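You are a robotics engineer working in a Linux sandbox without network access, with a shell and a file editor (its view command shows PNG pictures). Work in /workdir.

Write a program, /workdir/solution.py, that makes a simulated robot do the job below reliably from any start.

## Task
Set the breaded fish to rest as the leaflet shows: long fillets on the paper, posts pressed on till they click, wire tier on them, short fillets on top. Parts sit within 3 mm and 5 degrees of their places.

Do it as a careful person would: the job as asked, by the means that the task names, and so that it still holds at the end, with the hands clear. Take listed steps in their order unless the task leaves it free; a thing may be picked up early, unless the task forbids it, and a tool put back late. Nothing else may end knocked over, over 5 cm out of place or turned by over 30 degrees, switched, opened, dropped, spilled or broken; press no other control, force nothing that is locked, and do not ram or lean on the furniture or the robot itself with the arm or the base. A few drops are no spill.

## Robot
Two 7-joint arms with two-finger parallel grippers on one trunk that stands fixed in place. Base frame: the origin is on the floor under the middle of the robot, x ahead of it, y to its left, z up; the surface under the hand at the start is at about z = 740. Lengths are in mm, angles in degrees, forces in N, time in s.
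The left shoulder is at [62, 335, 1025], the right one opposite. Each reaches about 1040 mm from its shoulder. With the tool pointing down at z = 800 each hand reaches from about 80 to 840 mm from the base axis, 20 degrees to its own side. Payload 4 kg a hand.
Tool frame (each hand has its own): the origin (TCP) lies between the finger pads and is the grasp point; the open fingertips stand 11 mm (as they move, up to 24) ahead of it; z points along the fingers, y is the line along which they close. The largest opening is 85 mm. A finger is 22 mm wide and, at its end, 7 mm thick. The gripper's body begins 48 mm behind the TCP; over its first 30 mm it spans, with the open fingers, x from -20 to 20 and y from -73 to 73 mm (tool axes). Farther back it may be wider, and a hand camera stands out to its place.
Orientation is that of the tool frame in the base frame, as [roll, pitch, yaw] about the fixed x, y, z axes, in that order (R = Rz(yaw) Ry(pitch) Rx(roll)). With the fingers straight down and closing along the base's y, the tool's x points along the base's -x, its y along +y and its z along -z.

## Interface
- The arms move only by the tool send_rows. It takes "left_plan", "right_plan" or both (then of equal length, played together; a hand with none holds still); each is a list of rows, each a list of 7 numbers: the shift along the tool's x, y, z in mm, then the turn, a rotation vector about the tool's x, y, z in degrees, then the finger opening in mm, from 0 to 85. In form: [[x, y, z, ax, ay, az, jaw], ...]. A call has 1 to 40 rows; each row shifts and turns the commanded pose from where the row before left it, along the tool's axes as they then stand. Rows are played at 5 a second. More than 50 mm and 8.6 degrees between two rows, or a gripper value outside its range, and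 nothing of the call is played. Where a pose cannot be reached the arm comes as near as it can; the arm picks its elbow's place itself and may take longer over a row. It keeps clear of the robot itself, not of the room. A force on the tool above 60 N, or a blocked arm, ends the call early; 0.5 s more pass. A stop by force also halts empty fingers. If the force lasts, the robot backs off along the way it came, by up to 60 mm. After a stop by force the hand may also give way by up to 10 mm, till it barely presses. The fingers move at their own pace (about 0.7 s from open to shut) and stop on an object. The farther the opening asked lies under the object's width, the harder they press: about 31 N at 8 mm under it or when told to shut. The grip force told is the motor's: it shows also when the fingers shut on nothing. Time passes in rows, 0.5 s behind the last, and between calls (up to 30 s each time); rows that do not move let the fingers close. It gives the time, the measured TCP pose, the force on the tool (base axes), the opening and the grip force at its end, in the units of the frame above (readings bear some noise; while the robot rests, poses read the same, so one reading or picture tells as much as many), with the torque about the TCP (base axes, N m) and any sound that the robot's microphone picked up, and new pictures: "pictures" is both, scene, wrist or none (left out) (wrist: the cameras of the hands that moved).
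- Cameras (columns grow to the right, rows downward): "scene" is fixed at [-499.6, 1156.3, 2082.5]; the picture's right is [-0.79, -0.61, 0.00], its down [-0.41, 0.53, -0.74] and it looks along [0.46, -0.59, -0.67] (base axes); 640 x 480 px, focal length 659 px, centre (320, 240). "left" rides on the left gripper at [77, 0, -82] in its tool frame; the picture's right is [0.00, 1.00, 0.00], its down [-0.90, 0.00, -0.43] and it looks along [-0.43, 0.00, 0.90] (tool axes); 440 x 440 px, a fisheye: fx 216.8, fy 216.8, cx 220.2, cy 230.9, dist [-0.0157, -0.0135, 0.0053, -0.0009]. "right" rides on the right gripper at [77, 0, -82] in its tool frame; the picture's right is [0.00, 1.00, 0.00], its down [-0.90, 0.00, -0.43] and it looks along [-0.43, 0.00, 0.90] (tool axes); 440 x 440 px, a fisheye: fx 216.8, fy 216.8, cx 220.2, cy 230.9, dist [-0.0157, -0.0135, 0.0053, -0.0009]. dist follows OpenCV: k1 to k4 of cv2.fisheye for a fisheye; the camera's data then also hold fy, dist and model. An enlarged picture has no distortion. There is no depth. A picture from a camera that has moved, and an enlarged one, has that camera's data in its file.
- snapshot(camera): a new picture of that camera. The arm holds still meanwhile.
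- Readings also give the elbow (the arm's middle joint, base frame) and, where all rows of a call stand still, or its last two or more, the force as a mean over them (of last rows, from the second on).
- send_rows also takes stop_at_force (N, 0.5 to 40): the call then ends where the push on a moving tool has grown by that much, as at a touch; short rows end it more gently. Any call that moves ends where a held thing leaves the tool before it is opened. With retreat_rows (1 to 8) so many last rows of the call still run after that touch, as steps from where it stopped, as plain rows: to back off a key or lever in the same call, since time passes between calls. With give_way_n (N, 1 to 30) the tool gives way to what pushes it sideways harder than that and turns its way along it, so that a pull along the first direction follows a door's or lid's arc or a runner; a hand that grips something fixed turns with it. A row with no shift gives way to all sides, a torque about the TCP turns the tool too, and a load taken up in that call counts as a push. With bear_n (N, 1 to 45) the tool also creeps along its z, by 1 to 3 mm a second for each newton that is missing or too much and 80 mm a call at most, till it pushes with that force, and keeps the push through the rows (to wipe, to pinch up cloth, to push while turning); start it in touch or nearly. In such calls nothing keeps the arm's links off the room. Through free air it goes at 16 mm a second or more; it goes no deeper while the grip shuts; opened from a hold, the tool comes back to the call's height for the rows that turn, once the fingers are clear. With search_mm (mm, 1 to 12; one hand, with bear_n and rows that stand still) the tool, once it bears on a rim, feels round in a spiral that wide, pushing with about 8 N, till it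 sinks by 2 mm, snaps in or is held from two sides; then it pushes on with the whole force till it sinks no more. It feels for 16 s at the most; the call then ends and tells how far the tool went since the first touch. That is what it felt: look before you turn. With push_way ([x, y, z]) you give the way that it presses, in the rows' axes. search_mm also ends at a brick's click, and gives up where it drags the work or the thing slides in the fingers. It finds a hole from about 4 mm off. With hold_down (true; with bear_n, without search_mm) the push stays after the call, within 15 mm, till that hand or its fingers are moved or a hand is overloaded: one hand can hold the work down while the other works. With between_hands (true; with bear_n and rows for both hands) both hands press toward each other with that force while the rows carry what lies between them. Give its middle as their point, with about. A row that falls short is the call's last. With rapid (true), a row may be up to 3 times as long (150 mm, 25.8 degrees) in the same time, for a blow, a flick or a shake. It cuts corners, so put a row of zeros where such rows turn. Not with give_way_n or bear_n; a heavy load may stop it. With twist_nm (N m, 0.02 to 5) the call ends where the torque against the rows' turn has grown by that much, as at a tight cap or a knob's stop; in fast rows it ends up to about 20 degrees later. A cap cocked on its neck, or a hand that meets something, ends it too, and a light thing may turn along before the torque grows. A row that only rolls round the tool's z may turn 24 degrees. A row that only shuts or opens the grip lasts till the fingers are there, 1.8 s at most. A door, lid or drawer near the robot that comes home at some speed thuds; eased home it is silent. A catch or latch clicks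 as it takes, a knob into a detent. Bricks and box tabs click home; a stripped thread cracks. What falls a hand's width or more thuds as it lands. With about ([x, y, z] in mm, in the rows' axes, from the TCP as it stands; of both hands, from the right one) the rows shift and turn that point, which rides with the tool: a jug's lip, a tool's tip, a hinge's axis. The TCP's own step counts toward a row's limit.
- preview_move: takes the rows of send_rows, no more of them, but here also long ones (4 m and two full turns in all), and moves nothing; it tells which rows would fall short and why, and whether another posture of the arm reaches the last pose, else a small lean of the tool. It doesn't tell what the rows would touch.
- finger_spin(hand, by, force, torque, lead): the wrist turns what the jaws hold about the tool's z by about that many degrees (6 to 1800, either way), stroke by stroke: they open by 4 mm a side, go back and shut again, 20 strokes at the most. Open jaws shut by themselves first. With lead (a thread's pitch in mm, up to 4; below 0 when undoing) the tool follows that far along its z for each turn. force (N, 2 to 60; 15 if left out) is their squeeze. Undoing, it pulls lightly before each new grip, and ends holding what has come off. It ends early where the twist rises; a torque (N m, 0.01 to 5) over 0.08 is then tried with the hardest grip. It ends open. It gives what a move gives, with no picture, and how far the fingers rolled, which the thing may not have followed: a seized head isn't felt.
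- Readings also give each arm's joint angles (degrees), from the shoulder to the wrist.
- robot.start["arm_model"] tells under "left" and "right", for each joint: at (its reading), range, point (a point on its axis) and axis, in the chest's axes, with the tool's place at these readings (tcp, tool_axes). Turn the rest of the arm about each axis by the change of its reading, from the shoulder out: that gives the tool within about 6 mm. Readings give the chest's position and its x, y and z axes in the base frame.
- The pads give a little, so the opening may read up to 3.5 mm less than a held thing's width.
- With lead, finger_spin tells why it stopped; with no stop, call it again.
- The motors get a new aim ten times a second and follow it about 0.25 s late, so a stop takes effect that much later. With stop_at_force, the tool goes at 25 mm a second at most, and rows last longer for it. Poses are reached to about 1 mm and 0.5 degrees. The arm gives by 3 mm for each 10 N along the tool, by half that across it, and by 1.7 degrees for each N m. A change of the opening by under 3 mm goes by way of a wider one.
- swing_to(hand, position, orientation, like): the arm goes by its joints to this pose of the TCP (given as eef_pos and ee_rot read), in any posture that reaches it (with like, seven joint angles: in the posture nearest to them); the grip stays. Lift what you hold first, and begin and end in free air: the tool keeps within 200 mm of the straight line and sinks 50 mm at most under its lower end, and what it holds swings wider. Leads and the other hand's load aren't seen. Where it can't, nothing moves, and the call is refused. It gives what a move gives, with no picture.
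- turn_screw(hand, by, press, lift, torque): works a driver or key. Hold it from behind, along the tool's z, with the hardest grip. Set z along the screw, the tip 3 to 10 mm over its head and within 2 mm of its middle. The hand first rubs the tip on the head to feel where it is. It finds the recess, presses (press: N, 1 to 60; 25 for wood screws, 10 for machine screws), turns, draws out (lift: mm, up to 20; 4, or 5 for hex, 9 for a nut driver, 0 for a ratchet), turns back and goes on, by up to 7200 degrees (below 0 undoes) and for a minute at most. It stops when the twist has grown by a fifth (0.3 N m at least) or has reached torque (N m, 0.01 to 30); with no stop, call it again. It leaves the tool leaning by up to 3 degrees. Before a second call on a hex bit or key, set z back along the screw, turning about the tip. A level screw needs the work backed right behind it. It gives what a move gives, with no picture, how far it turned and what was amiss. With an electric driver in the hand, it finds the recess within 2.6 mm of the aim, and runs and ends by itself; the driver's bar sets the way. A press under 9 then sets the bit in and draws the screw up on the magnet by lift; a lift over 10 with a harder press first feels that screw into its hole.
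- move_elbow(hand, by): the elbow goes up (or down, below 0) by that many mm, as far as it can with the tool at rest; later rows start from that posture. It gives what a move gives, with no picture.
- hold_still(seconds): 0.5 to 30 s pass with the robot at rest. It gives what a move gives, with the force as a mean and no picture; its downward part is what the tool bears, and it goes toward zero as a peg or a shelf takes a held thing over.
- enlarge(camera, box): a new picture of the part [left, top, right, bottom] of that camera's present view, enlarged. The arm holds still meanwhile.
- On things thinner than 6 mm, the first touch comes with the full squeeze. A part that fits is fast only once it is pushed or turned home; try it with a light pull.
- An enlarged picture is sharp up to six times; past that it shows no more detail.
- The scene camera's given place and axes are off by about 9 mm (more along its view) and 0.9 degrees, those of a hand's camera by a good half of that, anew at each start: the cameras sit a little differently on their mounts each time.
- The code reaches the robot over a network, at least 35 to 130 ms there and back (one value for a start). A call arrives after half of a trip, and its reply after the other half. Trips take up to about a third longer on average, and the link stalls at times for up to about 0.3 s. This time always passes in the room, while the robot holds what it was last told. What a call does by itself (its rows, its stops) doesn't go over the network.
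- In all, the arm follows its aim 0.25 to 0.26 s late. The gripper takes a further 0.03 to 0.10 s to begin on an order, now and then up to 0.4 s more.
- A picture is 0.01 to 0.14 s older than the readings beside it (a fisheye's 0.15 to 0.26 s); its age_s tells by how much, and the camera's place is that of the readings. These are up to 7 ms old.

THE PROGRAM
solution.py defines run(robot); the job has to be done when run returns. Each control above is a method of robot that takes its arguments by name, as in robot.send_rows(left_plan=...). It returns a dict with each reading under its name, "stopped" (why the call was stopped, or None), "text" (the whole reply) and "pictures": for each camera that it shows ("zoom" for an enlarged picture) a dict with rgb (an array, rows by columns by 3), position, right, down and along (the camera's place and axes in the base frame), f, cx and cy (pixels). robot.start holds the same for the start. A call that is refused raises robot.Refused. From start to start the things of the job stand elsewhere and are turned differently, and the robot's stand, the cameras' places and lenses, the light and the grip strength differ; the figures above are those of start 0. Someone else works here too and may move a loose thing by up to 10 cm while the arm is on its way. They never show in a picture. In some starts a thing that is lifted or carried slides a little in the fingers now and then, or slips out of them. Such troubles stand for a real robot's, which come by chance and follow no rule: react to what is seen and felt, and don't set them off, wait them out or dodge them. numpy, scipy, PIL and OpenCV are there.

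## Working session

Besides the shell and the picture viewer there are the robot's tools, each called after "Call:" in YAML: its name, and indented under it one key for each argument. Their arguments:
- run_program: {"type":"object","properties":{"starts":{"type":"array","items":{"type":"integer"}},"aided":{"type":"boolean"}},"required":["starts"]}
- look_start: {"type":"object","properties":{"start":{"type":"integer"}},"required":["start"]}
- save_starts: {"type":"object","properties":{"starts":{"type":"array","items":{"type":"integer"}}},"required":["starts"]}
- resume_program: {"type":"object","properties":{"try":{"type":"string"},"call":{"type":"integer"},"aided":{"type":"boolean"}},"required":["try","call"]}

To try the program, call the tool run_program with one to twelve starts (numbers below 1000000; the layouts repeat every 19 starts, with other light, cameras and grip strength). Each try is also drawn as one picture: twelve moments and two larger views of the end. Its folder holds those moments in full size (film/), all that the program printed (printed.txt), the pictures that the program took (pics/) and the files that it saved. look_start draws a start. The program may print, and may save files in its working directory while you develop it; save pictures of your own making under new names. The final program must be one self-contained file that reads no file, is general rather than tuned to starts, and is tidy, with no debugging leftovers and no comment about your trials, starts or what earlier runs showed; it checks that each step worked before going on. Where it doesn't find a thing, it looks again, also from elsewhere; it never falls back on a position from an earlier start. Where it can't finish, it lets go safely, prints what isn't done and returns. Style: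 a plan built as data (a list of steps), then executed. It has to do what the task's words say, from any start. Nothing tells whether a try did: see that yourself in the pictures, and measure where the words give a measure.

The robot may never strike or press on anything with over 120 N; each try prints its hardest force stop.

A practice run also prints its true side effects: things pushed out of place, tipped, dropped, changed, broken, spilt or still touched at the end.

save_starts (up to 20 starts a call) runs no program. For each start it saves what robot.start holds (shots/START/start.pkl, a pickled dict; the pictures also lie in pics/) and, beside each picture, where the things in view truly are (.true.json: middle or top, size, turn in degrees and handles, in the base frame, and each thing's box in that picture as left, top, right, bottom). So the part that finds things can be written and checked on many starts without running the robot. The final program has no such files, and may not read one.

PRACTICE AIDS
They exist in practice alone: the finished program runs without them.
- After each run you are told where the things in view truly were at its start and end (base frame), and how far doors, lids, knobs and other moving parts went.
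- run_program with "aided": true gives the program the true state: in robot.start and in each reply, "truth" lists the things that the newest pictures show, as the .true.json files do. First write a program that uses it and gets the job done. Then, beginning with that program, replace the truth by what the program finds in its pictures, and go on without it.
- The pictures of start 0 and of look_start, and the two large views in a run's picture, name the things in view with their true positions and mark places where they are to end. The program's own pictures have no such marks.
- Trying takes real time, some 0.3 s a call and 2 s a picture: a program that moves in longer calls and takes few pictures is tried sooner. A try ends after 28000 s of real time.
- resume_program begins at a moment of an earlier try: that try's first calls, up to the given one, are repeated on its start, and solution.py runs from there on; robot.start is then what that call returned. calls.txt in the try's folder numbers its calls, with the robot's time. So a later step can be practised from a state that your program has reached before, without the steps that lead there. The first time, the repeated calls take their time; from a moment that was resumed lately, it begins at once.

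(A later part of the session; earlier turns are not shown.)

```bash
cd /workdir/dev; cat a_core.py b_arm.py
```

```text
"""Set breaded fish to rest on a two-tier stand, as the leaflet shows.

Lengths are in mm, angles in degrees, forces in N. A pose is a 4x4 matrix in the
base frame. Every thing has its own frame with the origin in the middle of its foot.
"""
import itertools
from contextlib import suppress
from dataclasses import dataclass, replace
from functools import cache, cached_property

import cv2
import numpy as np
from scipy.fft import fft2, ifft2, next_fast_len
from scipy.ndimage import gaussian_filter1d
from scipy.optimize import least_squares
from scipy.spatial import cKDTree
from scipy.spatial.transform import Rotation


class Trouble(Exception):
    """An attempt did not work; the step may be tried again."""


# ---------------------------------------------------------------- geometry

UP = np.array([0.0, 0.0, 1.0])


def shift(x=0.0, y=0.0, z=0.0):
    pose = np.eye(4)
    pose[:3, 3] = x, y, z
    return pose


def turn(x=0.0, y=0.0, z=0.0):
    pose = np.eye(4)
    pose[:3, :3] = Rotation.from_rotvec([x, y, z], degrees=True).as_matrix()
    return pose


def flat(x, y, z, yaw):
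    return shift(x, y, z) @ turn(z=yaw)


def pointing(yaw=0.0, lean=0.0):
    """Fingers down; a positive lean tips the wrist over the way that raises the camera."""
    return turn(z=yaw) @ turn(y=180.0 + lean)


def inverse(pose):
    return np.linalg.inv(pose)


def apply(pose, points):
    return np.asarray(points, float) @ pose[:3, :3].T + pose[:3, 3]


def raised(pose, height):
    return shift(z=height) @ pose


def unit(vector):
    return vector / (np.linalg.norm(vector, axis=-1, keepdims=True) + 1e-12)


def wrap(angle):
    return (angle + 180.0) % 360.0 - 180.0


def rotvec(pose):
    return Rotation.from_matrix(pose[:3, :3]).as_rotvec(degrees=True)


def yaw_of(pose):
    """The turn about the vertical, read from the y axis."""
    return np.degrees(np.arctan2(-pose[0, 1], pose[1, 1]))


def tilt_of(pose):
    return np.degrees(np.arccos(np.clip(pose[2, 2], -1.0, 1.0)))


def apart(a, b):
    """The level distance between two poses."""
    return float(np.linalg.norm(a[:2, 3] - b[:2, 3]))


def mismatch(a, b):
    """The distance and the angle between two poses."""
    return np.linalg.norm(a[:3, 3] - b[:3, 3]), np.linalg.norm(rotvec(inverse(a) @ b))


def legs(route):
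    """The stretches between those poses of a route that differ."""
    return [(start, end) for start, end in zip(route, route[1:]) if sum(mismatch(start, end)) > 0.01]


def towards(pose, a, b, share):
    """The pose shifted and turned by a share of what leads from pose a to pose b."""
    moved = turn(*(share * rotvec(b @ inverse(a)))) @ pose
    moved[:3, 3] = pose[:3, 3] + share * (b - a)[:3, 3]
    return moved


def lattice(xs, ys, z=0.0):
    x, y = np.meshgrid(xs, ys)
    return np.stack([x, y, np.full(x.shape, float(z))], -1)


def fingertip(jaw):
    """How far the fingertips stand ahead of the TCP at this opening."""
    return 11.0 + 0.94 * (np.sqrt(57.15 ** 2 - (jaw / 2.0 - 4.9) ** 2) - 43.0)


def hand_boxes(jaw):
    """The hand as boxes (low corner, high corner) in the tool frame, folded at y = 0."""
    tip, pad = fingertip(jaw), jaw / 2.0
    return np.array([
        [[-11, pad, tip - 43], [11, pad + 7, tip]],
        [[-9, pad, tip - 43], [9, pad + 14, tip - 6]],
        [[-19, pad - 3, -60], [19, min(pad + 42, 73), tip - 43]],
        [[-20, -9, -110], [20, 73, -48]],
        [[-55, -9, -320], [45, 47, -62]],
        [[40, -9, -180], [90, 47, -138]],
        [[62, -9, -120], [106, 17, -74]]], float)


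def skin(box, pitch):
    """Points all over the faces of a box."""
    sides = [np.linspace(a, b, int((b - a) / pitch) + 2) for a, b in box.T]
    points = np.stack(np.meshgrid(*sides), -1).reshape(-1, 3)
    return points[((points == box[0]) | (points == box[1])).any(1)]


@cache
def hand_cloud(jaw):
    """Points all over the hand, with the room between its fingers and a margin round its body."""
    boxes, margins, pitches = hand_boxes(jaw), (0, 0, 2, 6, 6, 8, 8), (3, 3, 5, 7, 12, 12, 8)
    boxes[0, 0, 1] = 0.0
    half = np.concatenate([skin(box + [[-margin], [margin]], pitch)
                           for box, margin, pitch in zip(boxes, margins, pitches)])
    return np.concatenate([half, half * [1, -1, 1]])


# ---------------------------------------------------------------- the arms

OPEN = 85.0
PARKS = {"left": (310.0, 590.0, 940.0), "right": (385.0, -470.0, 940.0)}  # clear of the pan, the upper arm not upright


class Arm:
    """One arm with its hand and camera."""

    def __init__(self, robot, side, readings):
        self.robot, self.side, self.readings = robot, side, readings
        self.outward = 1.0 if side == "left" else -1.0
        self.park = shift(*PARKS[side]) @ pointing(180.0)
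        self.aim = self.pose
        self.jaw = min(self.width, OPEN)
        model = robot.start["arm_model"][side]
        joints = np.array(model["point"]) @ readings["chest axes"] + readings["chest position"]
        self.chain = list(zip(joints, np.array(model["axis"]) @ readings["chest axes"], model["at"]))
        self.shoulder = joints[1]
        self.upper = np.linalg.norm(joints[3] - joints[1])
        self.fore = np.linalg.norm(joints[5] - joints[3])
        self.hand = np.linalg.norm(np.subtract(model["tcp"], model["point"][5]))
        self.roll_sign = np.sign(np.dot(model["axis"][6], self.pose[:3, 2]))
        hinge = np.array(model["axis"][5]) * np.sign(model["at"][5])
        self.roll_zero = model["at"][6] - self._roll(hinge, self.pose)
        picture = robot.start["pictures"][side]
        axes = np.stack([picture["right"], picture["down"], picture["along"]], 1)
        camera = shift(*picture["position"]) @ turn(*Rotation.from_matrix(axes).as_rotvec(degrees=True))
        self.eye = inverse(self.pose) @ camera  # the camera's pose in the tool frame

    @property
    def pose(self):
        pose = shift(*self.readings[self.side + "_eef_pos"])
        angles = self.readings[self.side + "_ee_rot"]
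        pose[:3, :3] = Rotation.from_euler("xyz", angles, degrees=True).as_matrix()
        return pose

    @property
    def width(self):
        return float(self.readings[self.side + "_grip_width"])

    @property
    def weight(self):
        return -self.readings[self.side + "_ft_force"][2]

    @property
    def torque(self):
        return np.hypot(*self.readings[self.side + "_wrist_torque"][:2])

    @property
    def joints(self):
        return self.readings[self.side + "_joint angles"]

    @property
    def flipped(self):
        """Whether the wrist is bent the other way than planned."""
        return self.joints[5] < 0.0

    def _roll(self, hinge, pose):
        return self.roll_sign * np.degrees(np.arctan2(hinge @ pose[:3, 0], hinge @ pose[:3, 1]))

    def links(self, pose):
        """With the elbow up: where the shoulder, the elbow, the wrist and the TCP are."""
        wrist = pose[:3, 3] - self.hand * pose[:3, 2]
        ahead, length = unit(wrist - self.shoulder), np.linalg.norm(wrist - self.shoulder)
        cos = np.clip((self.upper ** 2 + length ** 2 - self.fore ** 2) / (2 * self.upper * length), -1, 1)
        elbow = self.shoulder + self.upper * (ahead * cos + unit(UP - ahead * ahead[2]) * np.sqrt(1 - cos ** 2))
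        return np.array([self.shoulder, elbow, wrist, pose[:3, 3]])

    def swings(self, poses):
        """How far the elbow will be from its upper place before each row, as the joints move no more than they must."""
        angles, swings = np.array(self.joints), []
        for last, pose in zip([self.aim] + poses, poses):
            frame, points, axes = np.eye(4), [], []
            for (point, axis, zero), angle in zip(self.chain, angles):
                points.append(apply(frame, point))
                axes.append(frame[:3, :3] @ axis)
                frame = frame @ shift(*point) @ turn(*((angle - zero) * axis)) @ shift(*-point)
            rates = np.hstack([np.radians(np.cross(axes, last[:3, 3] - points)), axes])
            angles += np.append((pose - last)[:3, 3], rotvec(pose @ inverse(last))) @ np.linalg.pinv(rates, 1e-3)
            swings.append(np.linalg.norm(points[3] - self.links(last)[1]))
        return np.array(swings)

    def gap(self, pose, other, other_pose):
        """How near the middle lines of the two arms come."""
        lines = [np.linspace(links[:-1], links[1:], 8).reshape(-1, 3)
                 for links in (self.links(pose), other.links(other_pose))]
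        return np.linalg.norm(lines[0][:, None] - lines[1], axis=2).min()

    def posture(self, pose):
        """With the elbow up: the room left in the joints (0 at the edge of use), and joint 7."""
        shoulder, elbow, wrist, _ = self.links(pose)
        span, forearm = wrist - shoulder, unit(wrist - elbow)
        length, across = np.linalg.norm(span), unit(np.cross(UP, span))
        hinge = unit(np.cross(forearm, pose[:3, 2]))
        bend = np.degrees(np.arccos(np.clip(forearm @ pose[:3, 2], -1, 1)))
        roll = wrap(self.roll_zero + self._roll(hinge, pose))
        room = min((self.upper + self.fore - 14 - length) / 2, (length - 265) / 2,
                   (np.hypot(*span[:2]) - 150) / 2, 112 - bend, bend - 20,
                   60 * (hinge @ across + 0.3), 162 - abs(roll))
        return room, roll

    def room(self, *poses):
        return min(self.posture(pose)[0] for pose in poses)

    def sweep(self, start, goal, roll):
        """The turn about the vertical from start, with joint 7 at roll, that keeps joint 7 in range."""
        short = wrap(yaw_of(goal) - yaw_of(start))
        by_joint = -self.roll_sign * (self.posture(goal)[1] - roll)
        return short + 360.0 * round((by_joint - short) / 360.0)

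    @staticmethod
    def between(start, goal, sweep, share, load=None):
        """A pose on the way. A load (its pose in the tool frame) goes straight and keeps its tilt."""
        if load is None:
            ends = [rotvec(p @ inverse(pointing(yaw_of(p)))) for p in (start, goal)]
            pose = turn(*(ends[0] + share * (ends[1] - ends[0]))) @ pointing(yaw_of(start) + share * sweep)
            point = np.zeros(3)
        else:
            rest = rotvec(inverse(start) @ turn(z=-sweep) @ goal)
            pose = turn(z=share * sweep) @ start @ turn(*(share * rest))
            point = load[:3, 3]
        pose[:3, 3] = (1 - share) * apply(start, point) + share * apply(goal, point) - pose[:3, :3] @ point
        return pose

    def way(self, start, goal, load):
        """Poses along the way from start to goal, to check it by."""
        sweep = self.sweep(start, goal, self.posture(start)[1])
        count = 3 + int(max(abs(sweep) / 15.0, apart(start, goal) / 40.0))
        return [self.between(start, goal, sweep, share, load) for share in np.linspace(0, 1, count)]

    def leg(self, start, goal, sweep, pace, load=None):
        """The poses of the rows from start to goal, easing in and out."""
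        reach = 0.0 if load is None else np.linalg.norm(load[:2, 3]) * np.radians(abs(sweep))
        angle = abs(sweep) + np.linalg.norm(rotvec(inverse(start) @ turn(z=-sweep) @ goal))
        lean = np.degrees(np.arccos(np.clip(-min(start[2, 2], goal[2, 2], key=abs), -1, 1)))
        need = max((mismatch(start, goal)[0] + reach) / pace, angle * (1 + lean / 90) / min(7.5, pace / 4))
        count = int(np.ceil(need)) + (2 if need > 1 else 0) or 1
        steps = np.minimum(np.minimum(np.arange(1, count + 1), np.arange(count, 0, -1)), 2)
        return [self.between(start, goal, sweep, s, load) for s in np.cumsum(steps) / steps.sum()]

    def call(self, control, **arguments):
        reply = getattr(self.robot, control)(**arguments)
        self.readings.update({key: value for key, value in reply.items() if key != "pictures"})
        return reply

    def play(self, poses, **options):
        """Send the poses as rows. Returns the last reply."""
        for first in range(0, len(poses), 40):
            rows = []
            for pose in poses[first:first + 40]:
                step = inverse(self.aim) @ pose
                rows.append([*map(float, step[:3, 3]), *map(float, rotvec(step)), float(self.jaw)])
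                self.aim = pose
            reply = self.call("send_rows", **{self.side + "_plan": rows}, **options)
            if reply["stopped"] or "bear_n" in options:
                self.aim = self.pose
                break
        return reply

    def glide(self, poses, mind=None):
        """Play the poses, pausing to raise the elbow wherever it begins to swing wide.

        With something to mind, go warily, a short stretch at a time, and call it after each.
        """
        length, options = (2, {"stop_at_force": 6.0}) if mind else (len(poses), {})
        while poses:
            swings = self.swings(poses)
            count = int(np.argmax(swings > max(70.0, swings[0] + 15.0))) or len(poses)
            for first in range(0, count, length):
                reason = self.play(poses[first:min(first + length, count)], **options)["stopped"]
                if mind:
                    mind()
                if reason:
                    raise Trouble(f"the {self.side} arm was stopped: {reason}")
            poses = poses[count:]
            if poses:
                self.call("move_elbow", hand=self.side, by=300.0)

    def move(self, *goals, pace=45.0, load=None, mind=None):
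        """Go through free air by way of these poses and come to rest."""
        poses, start, roll = [], self.aim, self.posture(self.aim)[1]
        roll += 360.0 * np.trunc((self.joints[6] - roll) / 270.0)
        for goal in goals:
            poses += self.leg(start, goal, self.sweep(start, goal, roll), pace, load)
            start, roll = goal, self.posture(goal)[1]
        for _ in range(3):
            self.glide(poses + [start] * 2, mind)
            distance, angle = mismatch(self.pose, start)
            if distance < 4.0 and angle < 2.0:
                self.aim = towards(self.aim, self.aim, self.pose, 0.5)
                return
            self.aim = self.pose
            poses = self.leg(self.aim, start, wrap(yaw_of(start) - yaw_of(self.aim)), 20.0, load)
        raise Trouble(f"the {self.side} arm fell short of its goal")

    def straighten(self):
        """In free air, bring the elbow up, and the shoulder and the wrist to the middle of their ranges."""
        pose = self.pose
        if abs(self.joints[2]) > 30.0:
            self.call("move_elbow", hand=self.side, by=300.0)
        if abs(self.joints[2]) > 60.0 or self.flipped:
            _, elbow, wrist, _ = self.links(pose) - self.shoulder
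            like = [-np.degrees(np.arctan2(wrist[1], wrist[0])), np.degrees(np.arccos(unit(elbow)[2])), 0.0,
                    self.joints[3], 0.0, 70.0, self.posture(pose)[1]]
            with suppress(self.robot.Refused):
                self.call("swing_to", hand=self.side, like=[float(angle) for angle in like],
                          position=self.readings[self.side + "_eef_pos"],
                          orientation=self.readings[self.side + "_ee_rot"])
        if mismatch(self.pose, pose)[0] > 0.0:
            self.aim = self.pose

    def ease(self, goal, heights):
        """Come down through heights over a pose, each time taking out the error that the arm rests with."""
        for height in heights:
            step = towards(self.aim, self.pose, goal, 0.5)
            step[:3, 3] = self.aim[:3, 3] + (raised(goal, height) - self.pose)[:3, 3] * [0.65, 0.65, 1.0]
            count = int(mismatch(self.aim, step)[0] / 8.0) + 1
            poses = [towards(self.aim, self.aim, step, (i + 1) / count) for i in range(count)]
            if self.play(poses + [step] * 2)["stopped"]:
                raise Trouble(f"the {self.side} hand was stopped on its way down")

    def lower(self, depth, force):
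        """Go slowly straight down, or up where the depth is negative, till the push has grown by the force."""
        count = int(abs(depth) / 4.0) + 1
        return self.play([raised(self.aim, -depth * (i + 1) / count) for i in range(count)], stop_at_force=force)

    def bear(self, force, shifts, **options):
        """Press straight down while the tool goes through these shifts."""
        down = [float(v) for v in -self.aim[2, :3]]
        poses = [shift(*step) @ self.aim for step in shifts]
        return self.play(poses, bear_n=force, push_way=down, **options)

    def grip(self, jaw):
        self.jaw = float(np.clip(jaw, 0.0, OPEN))
        self.play([self.aim])

    def snapshot(self):
        return View(self.call("snapshot", camera=self.side)["pictures"][self.side], self)

    def looking(self, point, yaw, lean, distance):
        """The pose at which the camera looks straight at a point; yaw counts from the shoulder's bearing."""
        pose = pointing(np.degrees(np.arctan2(*(point - self.shoulder)[1::-1])) + yaw, lean)
        camera = pose @ self.eye
        return shift(*(point - distance * camera[:3, 2] - camera[:3, 3])) @ pose
```

```bash
cd /workdir/dev; cat c_view.py d_fit.py e_shapes.py
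```

```text
# ---------------------------------------------------------------- pictures

class View:
    """A fisheye picture of a hand's camera, with where the hand stood."""

    def __init__(self, picture, arm):
        self.arm, self.tool, self.boxes = arm, arm.pose, hand_boxes(min(arm.width, OPEN))[:4]
        self.focal = np.array([picture["f"], picture["fy"]], float)
        self.centre = np.array([picture["cx"], picture["cy"]], float)
        self.dist = picture["dist"]
        self.rgb = np.asarray(picture["rgb"])
        self.size = self.rgb.shape[1::-1]
        self.image = np.log(self.rgb.astype(np.float32) + 12.0)

    @property
    def camera(self):
        return self.tool @ self.arm.eye

    def project(self, points):
        local = apply(inverse(self.camera), points)
        radius = np.hypot(local[..., 0], local[..., 1]) + 1e-9
        angle = np.arctan2(radius, local[..., 2])
        scale = angle * np.polyval([*self.dist[::-1], 1.0], angle ** 2) / radius
        return self.centre + self.focal * local[..., :2] * scale[..., None]

    def sees(self, points, margin=2.0, screens=()):
        """Which points lie in the picture and are hidden neither by the hand nor by the screening things."""
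        pixels, eye = self.project(points), self.camera[:3, 3]
        seen = ((pixels > 2) & (pixels < np.array(self.size) - 3)).all(-1)
        seen &= unit(points - eye) @ self.camera[:3, 2] > 0.53
        solids = [(self.tool, self.boxes), (self.tool @ np.diag([1, -1, 1, 1]), self.boxes)]
        solids += [(thing.pose, thing.kind.boxes) for thing in screens]
        for pose, boxes in solids:
            origin = apply(inverse(pose), eye)
            rays = apply(inverse(pose), points) - origin + 1e-9
            for low, high in boxes:
                a, b = (low - margin - origin) / rays, (high + margin - origin) / rays
                enter, leave = np.minimum(a, b).max(-1), np.maximum(a, b).min(-1)
                seen &= ~((enter < leave) & (enter > 0) & (enter < 1))
        return seen

    def colours(self, pixels):
        """The logarithms of red, green and blue at an array of pixels with two leading axes."""
        u, v = pixels[..., 0].astype(np.float32), pixels[..., 1].astype(np.float32)
        return cv2.remap(self.image, u, v, cv2.INTER_LINEAR, borderMode=cv2.BORDER_REPLICATE)

    def overhead(self, xs, ys, height):
        """The colours on a level grid, and weights that tell how well each cell is seen."""
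        def spread(values):
            return cv2.resize(values.astype(np.float32), None, fx=4, fy=4)[4:len(ys) + 4, 4:len(xs) + 4]

        coarse = lattice(*(v[0] + (v[1] - v[0]) * (np.arange(-4, len(v) + 8, 4) + 1.5) for v in (xs, ys)), height)
        rays = self.camera[:3, 3] - coarse
        weight = self.sees(coarse, 6.0) * unit(rays)[..., 2] ** 8 * 250.0 / np.linalg.norm(rays, axis=-1)
        return self.colours(spread(self.project(coarse))), spread(weight)


# ---------------------------------------------------------------- fitting shapes to pictures

LEVEL = (0, 1, 5)
ANY_WAY = (0, 1, 2, 3, 4, 5)


@dataclass(eq=False)
class Part:
    """A convex piece of a thing."""
    points: np.ndarray
    tones: list             # weights of red, green and blue that give more on the part than beside it
    contrast: float = 0.02  # the fall in tone per mm that makes a fair edge
    hazy: float = 0.0       # the share of its outline that may show no edge

    def silhouette(self, eye, count):
        """Points spread evenly along the outline that is seen from the eye."""
        rays = self.points - eye
        ahead = unit(rays.mean(0))
        plane = rays @ np.linalg.svd(ahead[None])[2][1:].T / np.maximum(rays @ ahead, 1.0)[:, None]
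        ring = cv2.convexHull(plane.astype(np.float32), returnPoints=False)[:, 0]
        ring = np.append(ring, ring[0])
        run = np.append(0.0, np.cumsum(np.linalg.norm(np.diff(plane[ring], axis=0), axis=1)))
        at = (np.arange(count) + 0.5) * run[-1] / count
        return np.stack([np.interp(at, run, column) for column in self.points[ring].T], 1)


def outward(ring):
    """The outward normals of a closed line in a plane."""
    normals = unit(np.roll(ring, -1, 0) - np.roll(ring, 1, 0))[:, ::-1] * [1, -1]
    return normals * np.sign(np.sum(normals * (ring - ring.mean(0))))


def nudged(pose, change, free=ANY_WAY):
    """The pose shifted along, and turned about, those of its own six axes that are free."""
    full = np.zeros(6)
    full[list(free)] = change
    return pose @ shift(*full[:3]) @ turn(*full[3:])


class Outline:
    """The edges that one view shows near the outline that a part has at a pose."""

    COUNT = 72

    def __init__(self, view, part, pose, reach, screens):
        eye = apply(inverse(pose), view.camera[:3, 3])
        points = part.silhouette(eye, self.COUNT)
        seen = view.sees(apply(pose, points), screens=screens)
        pixels = view.project(apply(pose, points))
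        normals, tangents = outward(pixels), np.roll(pixels, -1, 0) - np.roll(pixels, 1, 0)
        self.scale = view.focal[0] / np.linalg.norm(part.points.mean(0) - eye)
        self.pitch = max(0.5 / self.scale, 0.3)
        self.middle = int(reach / self.pitch) + 2
        self.steps = np.arange(-self.middle, self.middle + 1) * self.pitch
        across = self.scale * self.steps[:, None] * normals[:, None]
        colours = np.mean([view.colours((pixels + k * tangents)[:, None] + across) for k in (-0.17, 0, 0.17)], 0)
        slopes = gaussian_filter1d(colours[seen], 2.0, axis=1, order=1, mode="nearest") / self.pitch
        fall = (-slopes @ np.transpose(part.tones)).max(-1)
        self.view, self.points, self.pixels, self.normals = view, points[seen], pixels[seen], normals[seen]
        self.fall, self.score = fall, fall / (np.abs(fall) + part.contrast)
        self.light = np.exp(gaussian_filter1d(colours[seen].mean(-1), 2.0, axis=1, mode="nearest"))

    def offsets(self, pose):
        """How far outward, in mm, the outline's points lie at another pose."""
        return np.sum((self.view.project(apply(pose, self.points)) - self.pixels) * self.normals, 1) / self.scale

    def support(self, offsets):
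        """The strength of the edges at rows of such offsets."""
        columns = np.clip(np.rint(offsets / self.pitch).astype(int) + self.middle, 0, 2 * self.middle)
        return self.score[np.arange(len(self.score)), columns]

    def edges(self):
        """The offset of the strongest edge at each point, and a weight from 0 to 1 for it."""
        rough = (self.fall * (1 - 0.5 * (self.steps / self.steps[-1]) ** 2)).argmax(1)
        linear = self.fall * self.light
        best = (linear * (np.abs(np.arange(len(self.steps)) - rough[:, None]) < 4))[:, 1:-1].argmax(1) + 1
        rows = np.arange(len(best))
        before, peak, after = (linear[rows, best + k] for k in (-1, 0, 1))
        bend = np.maximum(2 * peak - before - after, 1e-6)
        offsets = self.steps[best] + self.pitch * np.clip((after - before) / (2 * bend), -1, 1)
        return offsets, np.maximum(self.score[rows, best], 0.0)


def fit(parts, pose, views, free=LEVEL, reach=8.0, screens=()):
    """Move the pose till the parts' outlines lie on edges. Returns it and a quality up to 1."""
    points = np.concatenate([part.points for part in parts])
    levers = np.linalg.norm(np.cross(points[:, None], np.eye(3)), axis=2).max(0)
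    units = np.append(np.ones(3), np.minimum(57.3 / levers, 1.5))[list(free)]
    tries = np.random.default_rng(0).uniform(-1, 1, (1500, len(free)))
    for span in (reach, reach / 2, 0.0, 0.0, 0.0):
        outlines = [Outline(view, part, pose, 1.5 * span + 2.5, screens) for view in views for part in parts]
        count = sum(len(outline.points) for outline in outlines)
        if count < 25:
            return pose, 0.0
        slopes = [np.stack([o.offsets(nudged(pose, step, free)) for step in np.diag(units)]) for o in outlines]
        if span:
            votes = sum(o.support(span * tries @ slope).sum(1) for o, slope in zip(outlines, slopes))
            change = span * tries[votes.argmax()]
        else:
            offsets, weights = (np.concatenate(column) for column in zip(*(o.edges() for o in outlines)))
            slope, change = np.concatenate(slopes, 1), np.zeros(len(free))
            for _ in range(5):
                weighed = slope * weights / (1 + (change @ slope - offsets) ** 2)
                change = np.linalg.solve(weighed @ slope.T + 0.3 * np.eye(len(free)), weighed @ offsets)
        pose = nudged(pose, change * units, free)
    support = np.concatenate([o.support(change @ slope) for o, slope in zip(outlines, slopes)])
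    skipped = int(parts[0].hazy * count)
    return pose, float(np.sort(support)[skipped:skipped + count // 3].mean())


def scan(parts, views, heights, yaws, low, high, most, inset=0.0):
    """The likeliest places (x, y, yaw) of parts between two corners, by their outlines from above."""
    rings = [part.silhouette(1e4 * UP, 160)[:, :2] for part in parts]
    cell = 2.0 if np.abs(rings).max() < 100 else 4.0
    xs, ys = (a + cell * np.arange(next_fast_len(int((b - a) / cell))) for a, b in zip(low, high))
    fields, total = np.zeros((len(parts), len(ys), len(xs)), np.complex64), 0.04 * len(heights)
    for view, height in itertools.product(views, heights):
        image, weight = view.overhead(xs, ys, height)
        total = total + weight
        for field, part in zip(fields, parts):
            down, along = np.gradient(cv2.GaussianBlur(image @ np.float32(part.tones[0]), (0, 0), 0.8), cell)
            field -= weight * (along + 1j * down) / (np.hypot(along, down) + 0.4 * part.contrast)
    spectra = fft2(fields / total)
    best, best_yaw = np.full(fields.shape[1:], -1.0), np.zeros(fields.shape[1:])
    for yaw in yaws:
        kernels = np.zeros_like(fields)
        for kernel, ring in zip(kernels, rings):
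            ring = ring @ turn(z=yaw)[:2, :2].T
            normals = outward(ring)
            bends = gaussian_filter1d(np.linalg.norm(normals - np.roll(normals, 1, 0), axis=1), 4, mode="wrap")
            weights = bends / bends.sum() + 0.7 / len(ring) if inset else np.ones(len(ring))
            cells = np.rint((ring - inset * normals) / cell).astype(int)
            np.add.at(kernel, (cells[:, 1], cells[:, 0]), normals @ [1, 1j] * weights / weights.sum())
        score = ifft2((spectra * fft2(kernels).conj()).mean(0)).real
        best_yaw[score > best] = yaw
        best = np.maximum(best, score)
    places = []
    for _ in range(most):
        row, column = np.unravel_index(best.argmax(), best.shape)
        places.append((xs[column], ys[row], best_yaw[row, column]))
        cv2.circle(best, (int(column), int(row)), 9, -1.0, -1)
    return places


def dark_spots(views, low, high, known):
    """The middles (x, y) of small things that look black from every side, but for known black places."""
    cell = 2.0
    xs, ys = (np.arange(a, b, cell) for a, b in zip(low, high))
    images, weights = zip(*(view.overhead(xs, ys, TABLE + 16.0) for view in views))
    useful = np.array(weights) > np.maximum(0.4 * np.max(weights, 0), 0.01)
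    red = np.where(useful, np.array(images)[..., 0], 0.0).max(0)
    usual = np.percentile(red[red > 0], 70)
    red = cv2.GaussianBlur(np.where(red > 0, red, usual).astype(np.float32), (0, 0), 1.0)
    small, large = (cv2.getStructuringElement(cv2.MORPH_ELLIPSE, (size, size)) for size in (4, 17))
    surround = cv2.morphologyEx(red, cv2.MORPH_CLOSE, large)
    darkness = (surround - red) * (surround > usual - 0.9) * ~known(lattice(xs, ys))
    spots = cv2.morphologyEx((darkness > 0.55).astype(np.uint8), cv2.MORPH_OPEN, small)
    count, labels, _, middles = cv2.connectedComponentsWithStats(spots)
    order = sorted(range(1, count), key=lambda label: -darkness[labels == label].sum())
    return [np.array(low) + cell * middles[label] for label in order]


def calibrate(arm, views, pan):
    """Find how the arm's camera sits on its mount, from views of the paper. False if they disagree."""
    def placed(values):
        arm.eye = nudged(eye, values[:6])
        return Thing(PAN, nudged(pan.pose, values[6:9], LEVEL))

    def errors(values):
        pose = placed(values).pose
        misses = [weight * (outline.offsets(pose) - offset + values[9] / outline.scale)
                  for outline, (offset, weight) in zip(outlines, edges)]
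        return np.concatenate(misses + [values[:3] / 30, values[3:6] / 4, values[9:] * reach ** 2 / 3])

    eye, values = arm.eye, np.zeros(10)
    for reach in (18.0, 12.0, 8.0, 5.0, 3.0, 2.5):
        seen = placed(values)
        outlines = [Outline(view, PAN.parts[0], seen.pose, reach, [seen]) for view in views]
        edges = [outline.edges() for outline in outlines]
        values = least_squares(errors, values, loss="soft_l1" if reach > 5 else "cauchy", f_scale=reach / 8).x
    misfits = [np.median(np.abs(offset) + 3 * (weight < 0.5)) for offset, weight in edges if len(offset) > 20]
    agreed = len(misfits) > 2 and np.percentile(misfits, 75) < 0.9
    pan.pose = placed(values * agreed).pose
    return agreed


# ---------------------------------------------------------------- the things of the job

TABLE = 740.0
PAPER, LINER, BOARD, SEAT, TIER_SEAT, WIRES = 6.4, 12.0, 8.0, 7.0, 62.5, 6.0  # heights of what things rest on
SLOTS = (-90.0, -30.0, 30.0, 90.0)  # along the pan, for either kind of fillet
STUDS = tuple(itertools.product((-140.0, 140.0), (83.0, -83.0)))

BRIGHT, DARK = [(0.33, 0.33, 0.33)], [(-0.33, -0.33, -0.33)]
WARM, COLD, RED = [(1.0, 0.0, -1.0)], [(-1.0, 0.0, 1.0)], [(0.6, -0.6, 0.0)]
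GOLDEN = [(0.6, 1.0, -0.6), (0.6, 1.4, -2.0), (0.4, 0.6, 0.0)]


@dataclass(eq=False)
class Kind:
    name: str
    parts: list         # what the cameras see of it
    boxes: np.ndarray   # what is solid of it: low and high corners
    sure: float         # the quality of a fit from which it counts as seen
    width: float = 0.0  # what the fingers read when they hold it

    @cached_property
    def cloud(self):
        """Points all over the solid boxes."""
        return np.concatenate([skin(box, 3.0 if np.abs(self.boxes).max() < 100 else 8.0) for box in self.boxes])


@dataclass(eq=False)
class Thing:
    kind: Kind
    pose: np.ndarray
    place: int = None  # the number of the place that it is given to
    laid: int = 0      # how often it has been set down there

    @property
    def fallen(self):
        return self.kind is POST and tilt_of(self.pose) > 20.0

    @property
    def propped(self):
        """Whether it is a fillet that rests on a rim or on another fillet."""
        return self.kind in FILLETS and tilt_of(self.pose) > 0.1

    @property
    def cloud(self):
        return apply(self.pose, self.kind.cloud)

    def covers(self, points, half_x, half_y):
        """Which points lie over a rectangle round the thing's middle."""
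        return (np.abs(apply(inverse(self.pose), points)[..., :2]) < [half_x, half_y]).all(-1)

    def overlaps(self, other):
        """Whether the two take up much the same room."""
        middles = [apply(thing.pose, thing.kind.boxes.mean(1)) for thing in (self, other)]
        return np.linalg.norm((middles[0][:, None] - middles[1]) * [1.0, 1.0, 1.4], axis=2).min() < 19.0


def block(half_x, half_y, *heights):
    return np.array(list(itertools.product((-half_x, half_x), (-half_y, half_y), heights)), float)


def lathe(*rings):
    """A round body from its rings along z: (radius, height)."""
    angles = np.linspace(0, 2 * np.pi, 24, endpoint=False)
    return np.array([(r * np.cos(a), r * np.sin(a), z) for r, z in rings for a in angles])


def walls(half_x, half_y, thickness, height):
    x, y = half_x - thickness, half_y - thickness
    return np.array([[[-half_x, y, 0], [half_x, half_y, height]], [[-half_x, -half_y, 0], [half_x, -y, height]],
                     [[x, -half_y, 0], [half_x, half_y, height]], [[-half_x, -half_y, 0], [-x, half_y, height]]])


def fillet_kind(name, sections):
    """A fillet from its rounded cross-sections, from head to tail: (y, left, right, bottom, top)."""
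    angles = np.linspace(0, 2 * np.pi, 16, endpoint=False)
    across, up = (np.sign(v) * np.abs(v) ** (2 / 3) / 2 + 0.5 for v in (np.cos(angles), np.sin(angles)))
    points = [np.stack([left + (right - left) * across, np.full(16, y), low + (top - low) * up], 1)
              for y, left, right, low, top in sections]
    boxes = [[[(a[1] + b[1]) / 2, a[0], 0], [(a[2] + b[2]) / 2, b[0], max(a[4], b[4])]]
             for a, b in zip(sections, sections[1:])]
    return Kind(name, [Part(np.concatenate(points), GOLDEN)], np.array(boxes, float), 0.44, 38.5)


LONG = fillet_kind("long fillet", [
    (-68.6, -2.7, 2.4, 4.8, 11.6), (-58.1, -16, 15.6, 1, 15.5), (-42.1, -21.4, 20.9, 0, 17.5),
    (-20.1, -19.7, 19.6, 0, 20.4), (7.9, -17.5, 18.2, 0, 19.9), (39.9, -16.4, 17.2, 0, 15),
    (61.9, -9.6, 11.8, 1, 13.1), (67.9, -7.7, 6.6, 1.9, 10.7)])
SHORT = fillet_kind("short fillet", [
    (-43.9, -0.5, 9.5, 7.8, 10.9), (-38.9, -9.9, 15.2, 0.9, 16.1), (-26, -19.4, 18.3, 0.9, 18.1),
    (-13.6, -19.7, 19.7, 3.2, 17.1), (5.7, -17.1, 17.2, 0.9, 16), (29.6, -13.5, 15.5, 0.2, 15.7),
    (35.9, -10.1, 14.6, 0.7, 12.3), (43.2, 2.5, 12.3, 2.9, 8.9)])
FILLETS = (LONG, SHORT)
PAN = Kind("pan", [Part(block(125.8, 93.9, PAPER), BRIGHT, 0.04, 0.25)], walls(162.5, 106, 5, 19.5), 0.5)
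TRAY = Kind("tray", [Part(block(161.5, 173.5, 29.0), COLD, 0.02, 0.25), Part(block(146.5, 159, LINER), WARM)],
            walls(158, 170.5, 5, 32), 0.33)
POST = Kind("post", [Part(lathe((9.5, 0.7), (9.5, 55.5)), DARK, 0.1, 0.35)],
            np.array([[[-8, -8, 0], [8, 8, 55]], [[-3, -3, 55], [3, 3, 72]]], float), 0.45, 19.0)
PIN = Part(lathe((3.5, 55), (3.5, 66), (1.0, 72)), BRIGHT + COLD, 0.1)
FOOT = Part(lathe((9.5, 0.7), (9.5, 8)), DARK, 0.1, 0.5)
HANDLE = np.concatenate([block(6.4, 26.5, 32.3, 40.5), block(3.3, 29.6, 32.3, 40.5), block(3.3, 26.5, 29.2, 43.6)])
TIER = Kind("tier", [Part(apply(shift(x), HANDLE), RED, 0.03, 0.25) for x in (-140, 140)],
            np.array([[[-150, -93, 0], [150, 93, WIRES]], [[-147, -40, 0], [-133, 40, 43]],
                      [[133, -40, 0], [147, 40, 43]]], float), 0.45, 13.0)
LEAFLET = Kind("leaflet", [Part(np.array([[x, y, 2.04 * y] for x in (-210, 210) for y in (0, 130)]), COLD, 0.02, 0.3)],
               np.array([[[-212, 13 * k, 26.5 * k], [212, 193 - 6 * k, 26.5 * (k + 1)]] for k in range(10)]), 0.3)
```

```bash
cd /workdir/dev; cat f_scene.py
```

```text
# ---------------------------------------------------------------- what stands on the table

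WHOLE_TABLE = (190.0, -680.0), (920.0, 820.0)
ROOM = np.array([-380.0, 1150.0])  # the hands stay between these distances to the left of the tray's middle
TABLE_EDGE = 215.0                 # and the table begins this far before it
LYING = turn(y=82.0) @ shift(z=-27.5)


def nearest(views, pose, most=3):
    """The views that show a place best."""
    views = [view for view in views if view.sees(apply(pose, block(12, 12, 10))).mean() > 0.7] or list(views)
    views.sort(key=lambda view: apart(view.camera, pose))
    return [view for view in views[:most] if apart(view.camera, pose) < apart(views[0].camera, pose) + 170.0]


def stray(kind, a, b):
    """How far any point of a thing lies from itself at two poses."""
    return np.linalg.norm(apply(a, kind.cloud) - apply(b, kind.cloud), axis=1).max()


def around(pose, distance):
    return pose[:2, 3] - distance, pose[:2, 3] + distance


class Relief:
    """How high the things stand, mm by mm, each taken as wider than it is by a spare margin."""

    LOW, SIZE = np.array([100.0, -800.0]), np.array([1000, 1800])

    def __init__(self, things, room, spare):
        right, left = np.clip(room - self.LOW[1], 1, self.SIZE[1] - 1).astype(int)
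        self.heights = np.full(self.SIZE[::-1], np.inf, np.float32)
        self.heights[right:left] = TABLE
        slabs = [apply(thing.pose, skin(box + np.outer([-spare, spare], [1, 1, 0]), np.inf))
                 for thing in things for box in thing.kind.boxes]
        for slab in sorted(slabs, key=lambda corners: corners[:, 2].max()):
            ring = cv2.convexHull(np.rint(16 * (slab[:, :2] - self.LOW)).astype(np.int32))
            cv2.fillConvexPoly(self.heights, ring, float(slab[:, 2].max()), shift=4)

    def hits(self, points):
        """How many of the points lie in or under something."""
        columns, rows = np.clip(np.rint(points[:, :2] - self.LOW).astype(int), 0, self.SIZE - 1).T
        return np.count_nonzero(points[:, 2] < self.heights[rows, columns])

    def admits(self, tool, jaw):
        """Whether the hand can come straight down to this pose."""
        cloud = hand_cloud(round(jaw))
        points = apply(tool, cloud)
        return not self.hits(points) and points[cloud[:, 2] < -40.0, 2].min() > TABLE + 14.0


class Scene:
    """The things that have been found, and the ways to find them."""

    def __init__(self, things=()):
        self.things = list(things)
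        self.doubted = []  # things that a near look did not bear out
        self.snags = []    # poses of the tool that the fingers could not get down to

    def all(self, *kinds):
        return [thing for thing in self.things if thing.kind in kinds]

    def one(self, kind, place=None):
        return next((thing for thing in self.all(kind) if place in (None, thing.place)), None)

    @property
    def missing(self):
        counts = {TRAY: 1, LONG: 4, POST: 4, TIER: 1, SHORT: 4}
        return [kind for kind, count in counts.items() if len(self.all(kind)) < count]

    @property
    def screens(self):
        return self.all(TRAY, PAN)

    @property
    def levels(self):
        """About how high fillets may lie."""
        return [TABLE + 10.0] + [TABLE + TIER_SEAT] * bool(self.one(TIER, 0))

    @property
    def ceiling(self):
        """The height above which a hand or its load passes over everything but the leaflet."""
        return max([TABLE + 80.0] + [t.cloud[:, 2].max() for t in self.things if t.kind is not LEAFLET]) + 22.0

    def spot(self, kind, number):
        """The pose of a place in the frame of the pan."""
        if kind is POST:
            return shift(*STUDS[number], SEAT)
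        if kind is TIER:
            return shift(z=TIER_SEAT)
        if kind is LONG:
            return shift(SLOTS[number], 0.0, PAPER)
        play = inverse(self.one(PAN).pose) @ (self.one(TIER, 0) or self.one(PAN)).pose
        return shift(SLOTS[number] + play[0, 3] / 2, play[1, 3] / 2, TIER_SEAT + WIRES)

    def support(self, x, y):
        """The height at which a fillet rests there."""
        tier, pan, tray = self.one(TIER, 0), self.one(PAN), self.one(TRAY)
        floors = ((tier, 150, 93, TIER_SEAT + WIRES), (pan, 160, 104, PAPER), (tray, 157, 170, LINER))
        return TABLE + next((z for thing, a, b, z in floors if thing and thing.covers([x, y, 0.0], a, b)), 0.0)

    def relief(self, without=None, spare=1.0):
        room = ROOM + (self.one(TRAY).pose[1, 3] if self.one(TRAY) else -205.0)
        return Relief([thing for thing in self.things if thing is not without], room, spare)

    # -- finding

    def rough_poses(self, kind, views, area):
        """Where outlines from above suggest the pan, the tray, the tier or the leaflet."""
        if kind is LEAFLET:
            strip, behind = Part(block(210, 25, 0.0), COLD), (self.one(PAN).pose[0, 3] + 60.0, area[0][1])
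            places = scan([strip], views, TABLE + np.array([0, 15, 30]), range(-130, -49, 3), behind, area[1], 25)
            return [flat(x, y, TABLE, yaw) @ shift(y=-20.0) for x, y, yaw in places]
        feet = [TABLE + BOARD] + [TABLE + TIER_SEAT] * bool(self.one(POST, len(STUDS) - 1)) if kind is TIER else [TABLE]
        height, yaws, poses = kind.parts[0].points[:, 2].mean(), range(-224, -44, 2), []
        for foot in feet:
            places = scan(kind.parts, views, [foot + height], yaws, *area, 4)
            for view in views if kind is PAN else ():  # till the cameras are calibrated, their views may not agree
                places += scan(kind.parts, [view], foot + height + np.array([-12, 0, 12]), yaws, *area, 1)
            poses += [flat(x, y, foot, yaw) for x, y, yaw in places]
        return poses

    @staticmethod
    def askew_poses(views, area):
        """Where its two handles, found one by one, suggest a tier that does not lie level."""
        parts, handles = [replace(TIER.parts[0], points=HANDLE - 36.0 * UP)], []
        for height in TABLE + np.arange(30.0, 150.0, 16.0):
            for x, y, yaw in scan(parts, views, [height], range(0, 180, 10), *area, 3):
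                pose = flat(x, y, height, yaw)
                for reach in (14.0, 7.0):
                    pose, quality = fit(parts, pose, nearest(views, pose, 4), (0, 1, 2, 3, 5), reach)
                if quality > TIER.sure and all(mismatch(pose, handle)[0] > 4.0 for handle in handles):
                    handles.append(pose)
        for a, b in itertools.combinations(handles, 2):
            if abs(mismatch(a, b)[0] - 280.0) < 10.0:
                along = unit((b - a)[:3, 3])
                normal = unit(np.cross(along, a[:3, 1] + b[:3, 1] * np.sign(a[:, 1] @ b[:, 1])))
                normal *= np.sign(normal[2])
                pose = (a + b) / 2
                pose[:3, :3] = np.stack([along, np.cross(normal, along), normal], 1)
                yield pose @ shift(z=-36.0)

    def find_large(self, kind, views, area=WHOLE_TABLE):
        """Look for the pan, the tray, the tier or the leaflet, and note where it is."""
        def best(poses):
            fits = [self.weigh(Thing(kind, pose), nearest(views, pose, 4)) for pose in poses]
            return max(fits, key=lambda found: found[1], default=(None, 0.0))

        pose, quality = best(self.rough_poses(kind, views, area))
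        if quality < kind.sure and kind is TIER:
            pose, quality = best(self.askew_poses(views, area))
        if quality < kind.sure:
            return None
        if not self.one(kind):
            self.things.append(Thing(kind, pose))
        thing = self.one(kind)
        thing.pose = pose if pose[:, 0] @ thing.pose[:, 0] > 0.0 else pose @ turn(z=180.0)
        return thing

    def weigh(self, thing, views):
        """Like refit, for a large thing at a rough place, and for cameras that may not yet agree."""
        kind = thing.kind
        pose, quality = self.refit(thing, views, 14.0)
        if kind is TIER:
            return pose, min(fit([handle], pose, views, (2,), 1.0)[1] for handle in kind.parts)
        screens = self.all(TRAY) if kind is LEAFLET else [thing] * (kind is PAN)
        whole = [replace(part, hazy=0.1) for part in kind.parts]
        starts = [fit(whole, pose, [view], (0, 1, 2, 5), 20.0, screens)[0] for view in views]
        fits = [fit(whole, start, [view], (0, 1, 2, 5), 7.0, screens)[1] for start, view in zip(starts, views)]
        alone = np.mean(sorted(fits)[-2:])
        return pose, (max(quality, alone) + alone) / 2

    def refit(self, thing, views, reach=7.0):
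        """The pose near the known one that fits these views best, and its quality."""
        kind, pose, free = thing.kind, thing.pose, LEVEL
        parts, screens = kind.parts, [other for other in self.screens if other.kind is not kind]
        if kind is PAN:
            screens = [thing]
        elif kind is TIER:
            free = ANY_WAY if len(views) > 1 and thing.place is None else LEVEL
        elif thing.propped and len(views) > 1:
            pose, quality = fit(parts, pose, views, ANY_WAY, reach, screens)
            roll = np.degrees(np.arctan2(pose[2, 0], pose[2, 2]))  # an outline tells too little of it
            return pose @ shift(z=10.0) @ turn(y=roll) @ shift(z=-10.0), quality
        elif thing.fallen:
            parts, free, screens = parts + [PIN], (0, 1, 2, 3, 4) if len(views) > 1 else (0, 1, 2), self.all(TRAY)
        elif kind is POST:
            free = (0, 1)
            if len(views) > 1:
                pose = fit(parts, pose, views, (0, 1, 2), reach, screens)[0]
                x, y, z = pose[:3, 3]
                pose = raised(pose, min(self.support(x, y) - z, TABLE + BOARD - z, key=abs))
        return fit(parts, pose, views, free, reach, screens)

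    def either_way(self, fillet, views, reach=7.0):
        """Like refit, but the fillet may also lie the other way round."""
        turned = Thing(fillet.kind, fillet.pose @ turn(z=180.0))
        return max((self.refit(each, views, reach) for each in (fillet, turned)), key=lambda found: found[1])

    def fillets_in(self, views, area, most):
        """What looks like a fillet in the area, with its quality."""
        found = []
        for kind, level in itertools.product(FILLETS, self.levels):
            for x, y, yaw in scan(kind.parts, views, [level + 8.0], range(0, 360, 8), *area, most, 2.5):
                pose = flat(x, y, self.support(x, y), yaw)
                if abs(pose[2, 3] - level) < 25.0:
                    pose, quality = self.either_way(Thing(kind, pose), nearest(views, pose))
                    found.append((Thing(kind, pose), quality + 0.04 * (kind is LONG)))
        return found

    def propped_in(self, views, kind):
        """What looks like a fillet that rests on a rim or on another fillet, with its quality."""
        found = []
        for level in self.levels:
            for x, y, yaw in scan(kind.parts, views, [level + 25.0], range(0, 360, 8), *WHOLE_TABLE, 12, 2.5):
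                fillet = Thing(kind, flat(x, y, level + 14.0, yaw) @ turn(x=1.0))
                near = nearest(views, fillet.pose, 4)
                for reach in (14.0, 7.0):
                    fillet.pose, quality = self.either_way(fillet, near, reach)
                found.append((fillet, quality - 0.08 - 0.2 * (len(near) < 2)))
        return found

    def posts_in(self, views, area):
        """What looks like a standing or a fallen post in the area, with its quality."""
        def known(points):
            rims = [(PAN, (167, 111), (122, 90)), (TRAY, (166, 178), (141, 154))]
            hidden = [t.covers(points, *out) & ~t.covers(points, *inner) for k, out, inner in rims for t in self.all(k)]
            return np.any(hidden + [self.on_leaflet(points)], 0)

        feet = [place[:2] for place in scan(POST.parts, views, [TABLE + 4.0], [0.0], *area, 8)]
        spots = [spot for spot in dark_spots(views, *area, known)[:14] if np.hypot(*(feet - spot).T).min() > 6.0]
        found = []
        for x, y in [foot for foot in feet if not known([*foot, TABLE])] + spots:
            near = nearest(views, shift(x, y, TABLE + 20.0), 4)
            pose, quality = self.refit(Thing(POST, shift(x, y, self.support(x, y) + 3.0)), near, 9.0)
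            if quality < POST.sure:
                guesses = [flat(x, y, self.support(x, y) + 13.0, yaw) @ LYING for yaw in range(0, 360, 30)]
                fits = sorted((self.refit(Thing(POST, guess), near, 12.0) for guess in guesses), key=lambda f: -f[1])
                fits = [self.refit(Thing(POST, guess), near) for guess, _ in fits[:3]]
                pose, quality = max([(pose, quality)] + [(p, q - 0.08) for p, q in fits], key=lambda each: each[1])
            found.append((Thing(POST, pose), quality - 0.1 * (len(near) < 2)))
        return found

    def on_leaflet(self, points):
        leaflet = self.one(LEAFLET)
        if not leaflet:
            return np.zeros(np.shape(points)[:-1], bool)
        return Thing(LEAFLET, leaflet.pose @ shift(y=200.0)).covers(points, 235, 208)

    def admit(self, found, strict):
        """Note those of the things found that are new, the surest first."""
        def doubted(thing):
            return any(map(thing.overlaps, self.doubted))

        def rank(thing, quality):
            on_wires = thing.pose[2, 3] > TABLE + TIER_SEAT  # it may be what shows through from below
            return 0.2 * doubted(thing) + 0.15 * on_wires - quality

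        for thing, quality in sorted(found, key=lambda each: rank(*each)):
            new = not any(map(thing.overlaps, self.all(POST, *FILLETS)))
            wanted = len(self.all(thing.kind)) < 4 and not self.on_leaflet(thing.pose[:3, 3])
            sure = quality > thing.kind.sure + 0.06 and not doubted(thing)
            if new and wanted and (sure if strict else quality > thing.kind.sure - 0.04):
                self.things.append(thing)

    def take_stock(self, views, strict):
        """Find anew everything that is not on the stand."""
        self.things = [thing for thing in self.things if thing.place is not None or thing.kind in (PAN, TRAY, LEAFLET)]
        for kind in (TRAY, LEAFLET) if self.one(TIER, 0) else (TRAY, LEAFLET, TIER):
            self.find_large(kind, views)
        self.admit(self.fillets_in(views, WHOLE_TABLE, 16), strict)
        for kind in self.missing:
            if kind is POST:
                self.admit(self.posts_in(views, WHOLE_TABLE), strict)
            elif kind in FILLETS and not strict:
                self.admit(self.propped_in(views, kind), strict)

    def confirm(self, thing, views):
        """Bring a thing's pose up to date where it is plainly seen near its known place."""
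        pose, quality = (self.either_way if thing.kind in FILLETS else self.refit)(thing, views)
        if quality > thing.kind.sure + 0.05:
            thing.pose = pose
        return quality > thing.kind.sure + 0.05

    def follow(self, thing, views):
        """Look for a thing at and round its known place. False if it is gone."""
        kind, area = thing.kind, around(thing.pose, 190.0)
        if kind is not PAN and self.confirm(thing, views):  # the rim of the pan could pass for the edge of its paper
            return True
        if kind in (PAN, TIER):
            return bool(self.find_large(kind, views, around(thing.pose, 330.0)))
        others = [other for other in self.all(LONG, SHORT, POST) if other is not thing]
        found = self.fillets_in(views, area, 10) if kind in FILLETS else self.posts_in(views, area)
        fits = [(new.pose, quality) for new, quality in found if new.kind is kind and not any(map(new.overlaps, others))]
        pose, quality = self.refit(thing, views)
        pose, quality = max(fits + [(pose, quality + 0.07)], key=lambda each: each[1])
        if quality > kind.sure:
            thing.pose = pose
        return quality > kind.sure

    def move_stand(self, change):
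        """Note that the pan has moved, and with it all that has been set on it."""
        for thing in self.things:
            if thing.kind is PAN or thing.place is not None:
                thing.pose = change @ thing.pose
```

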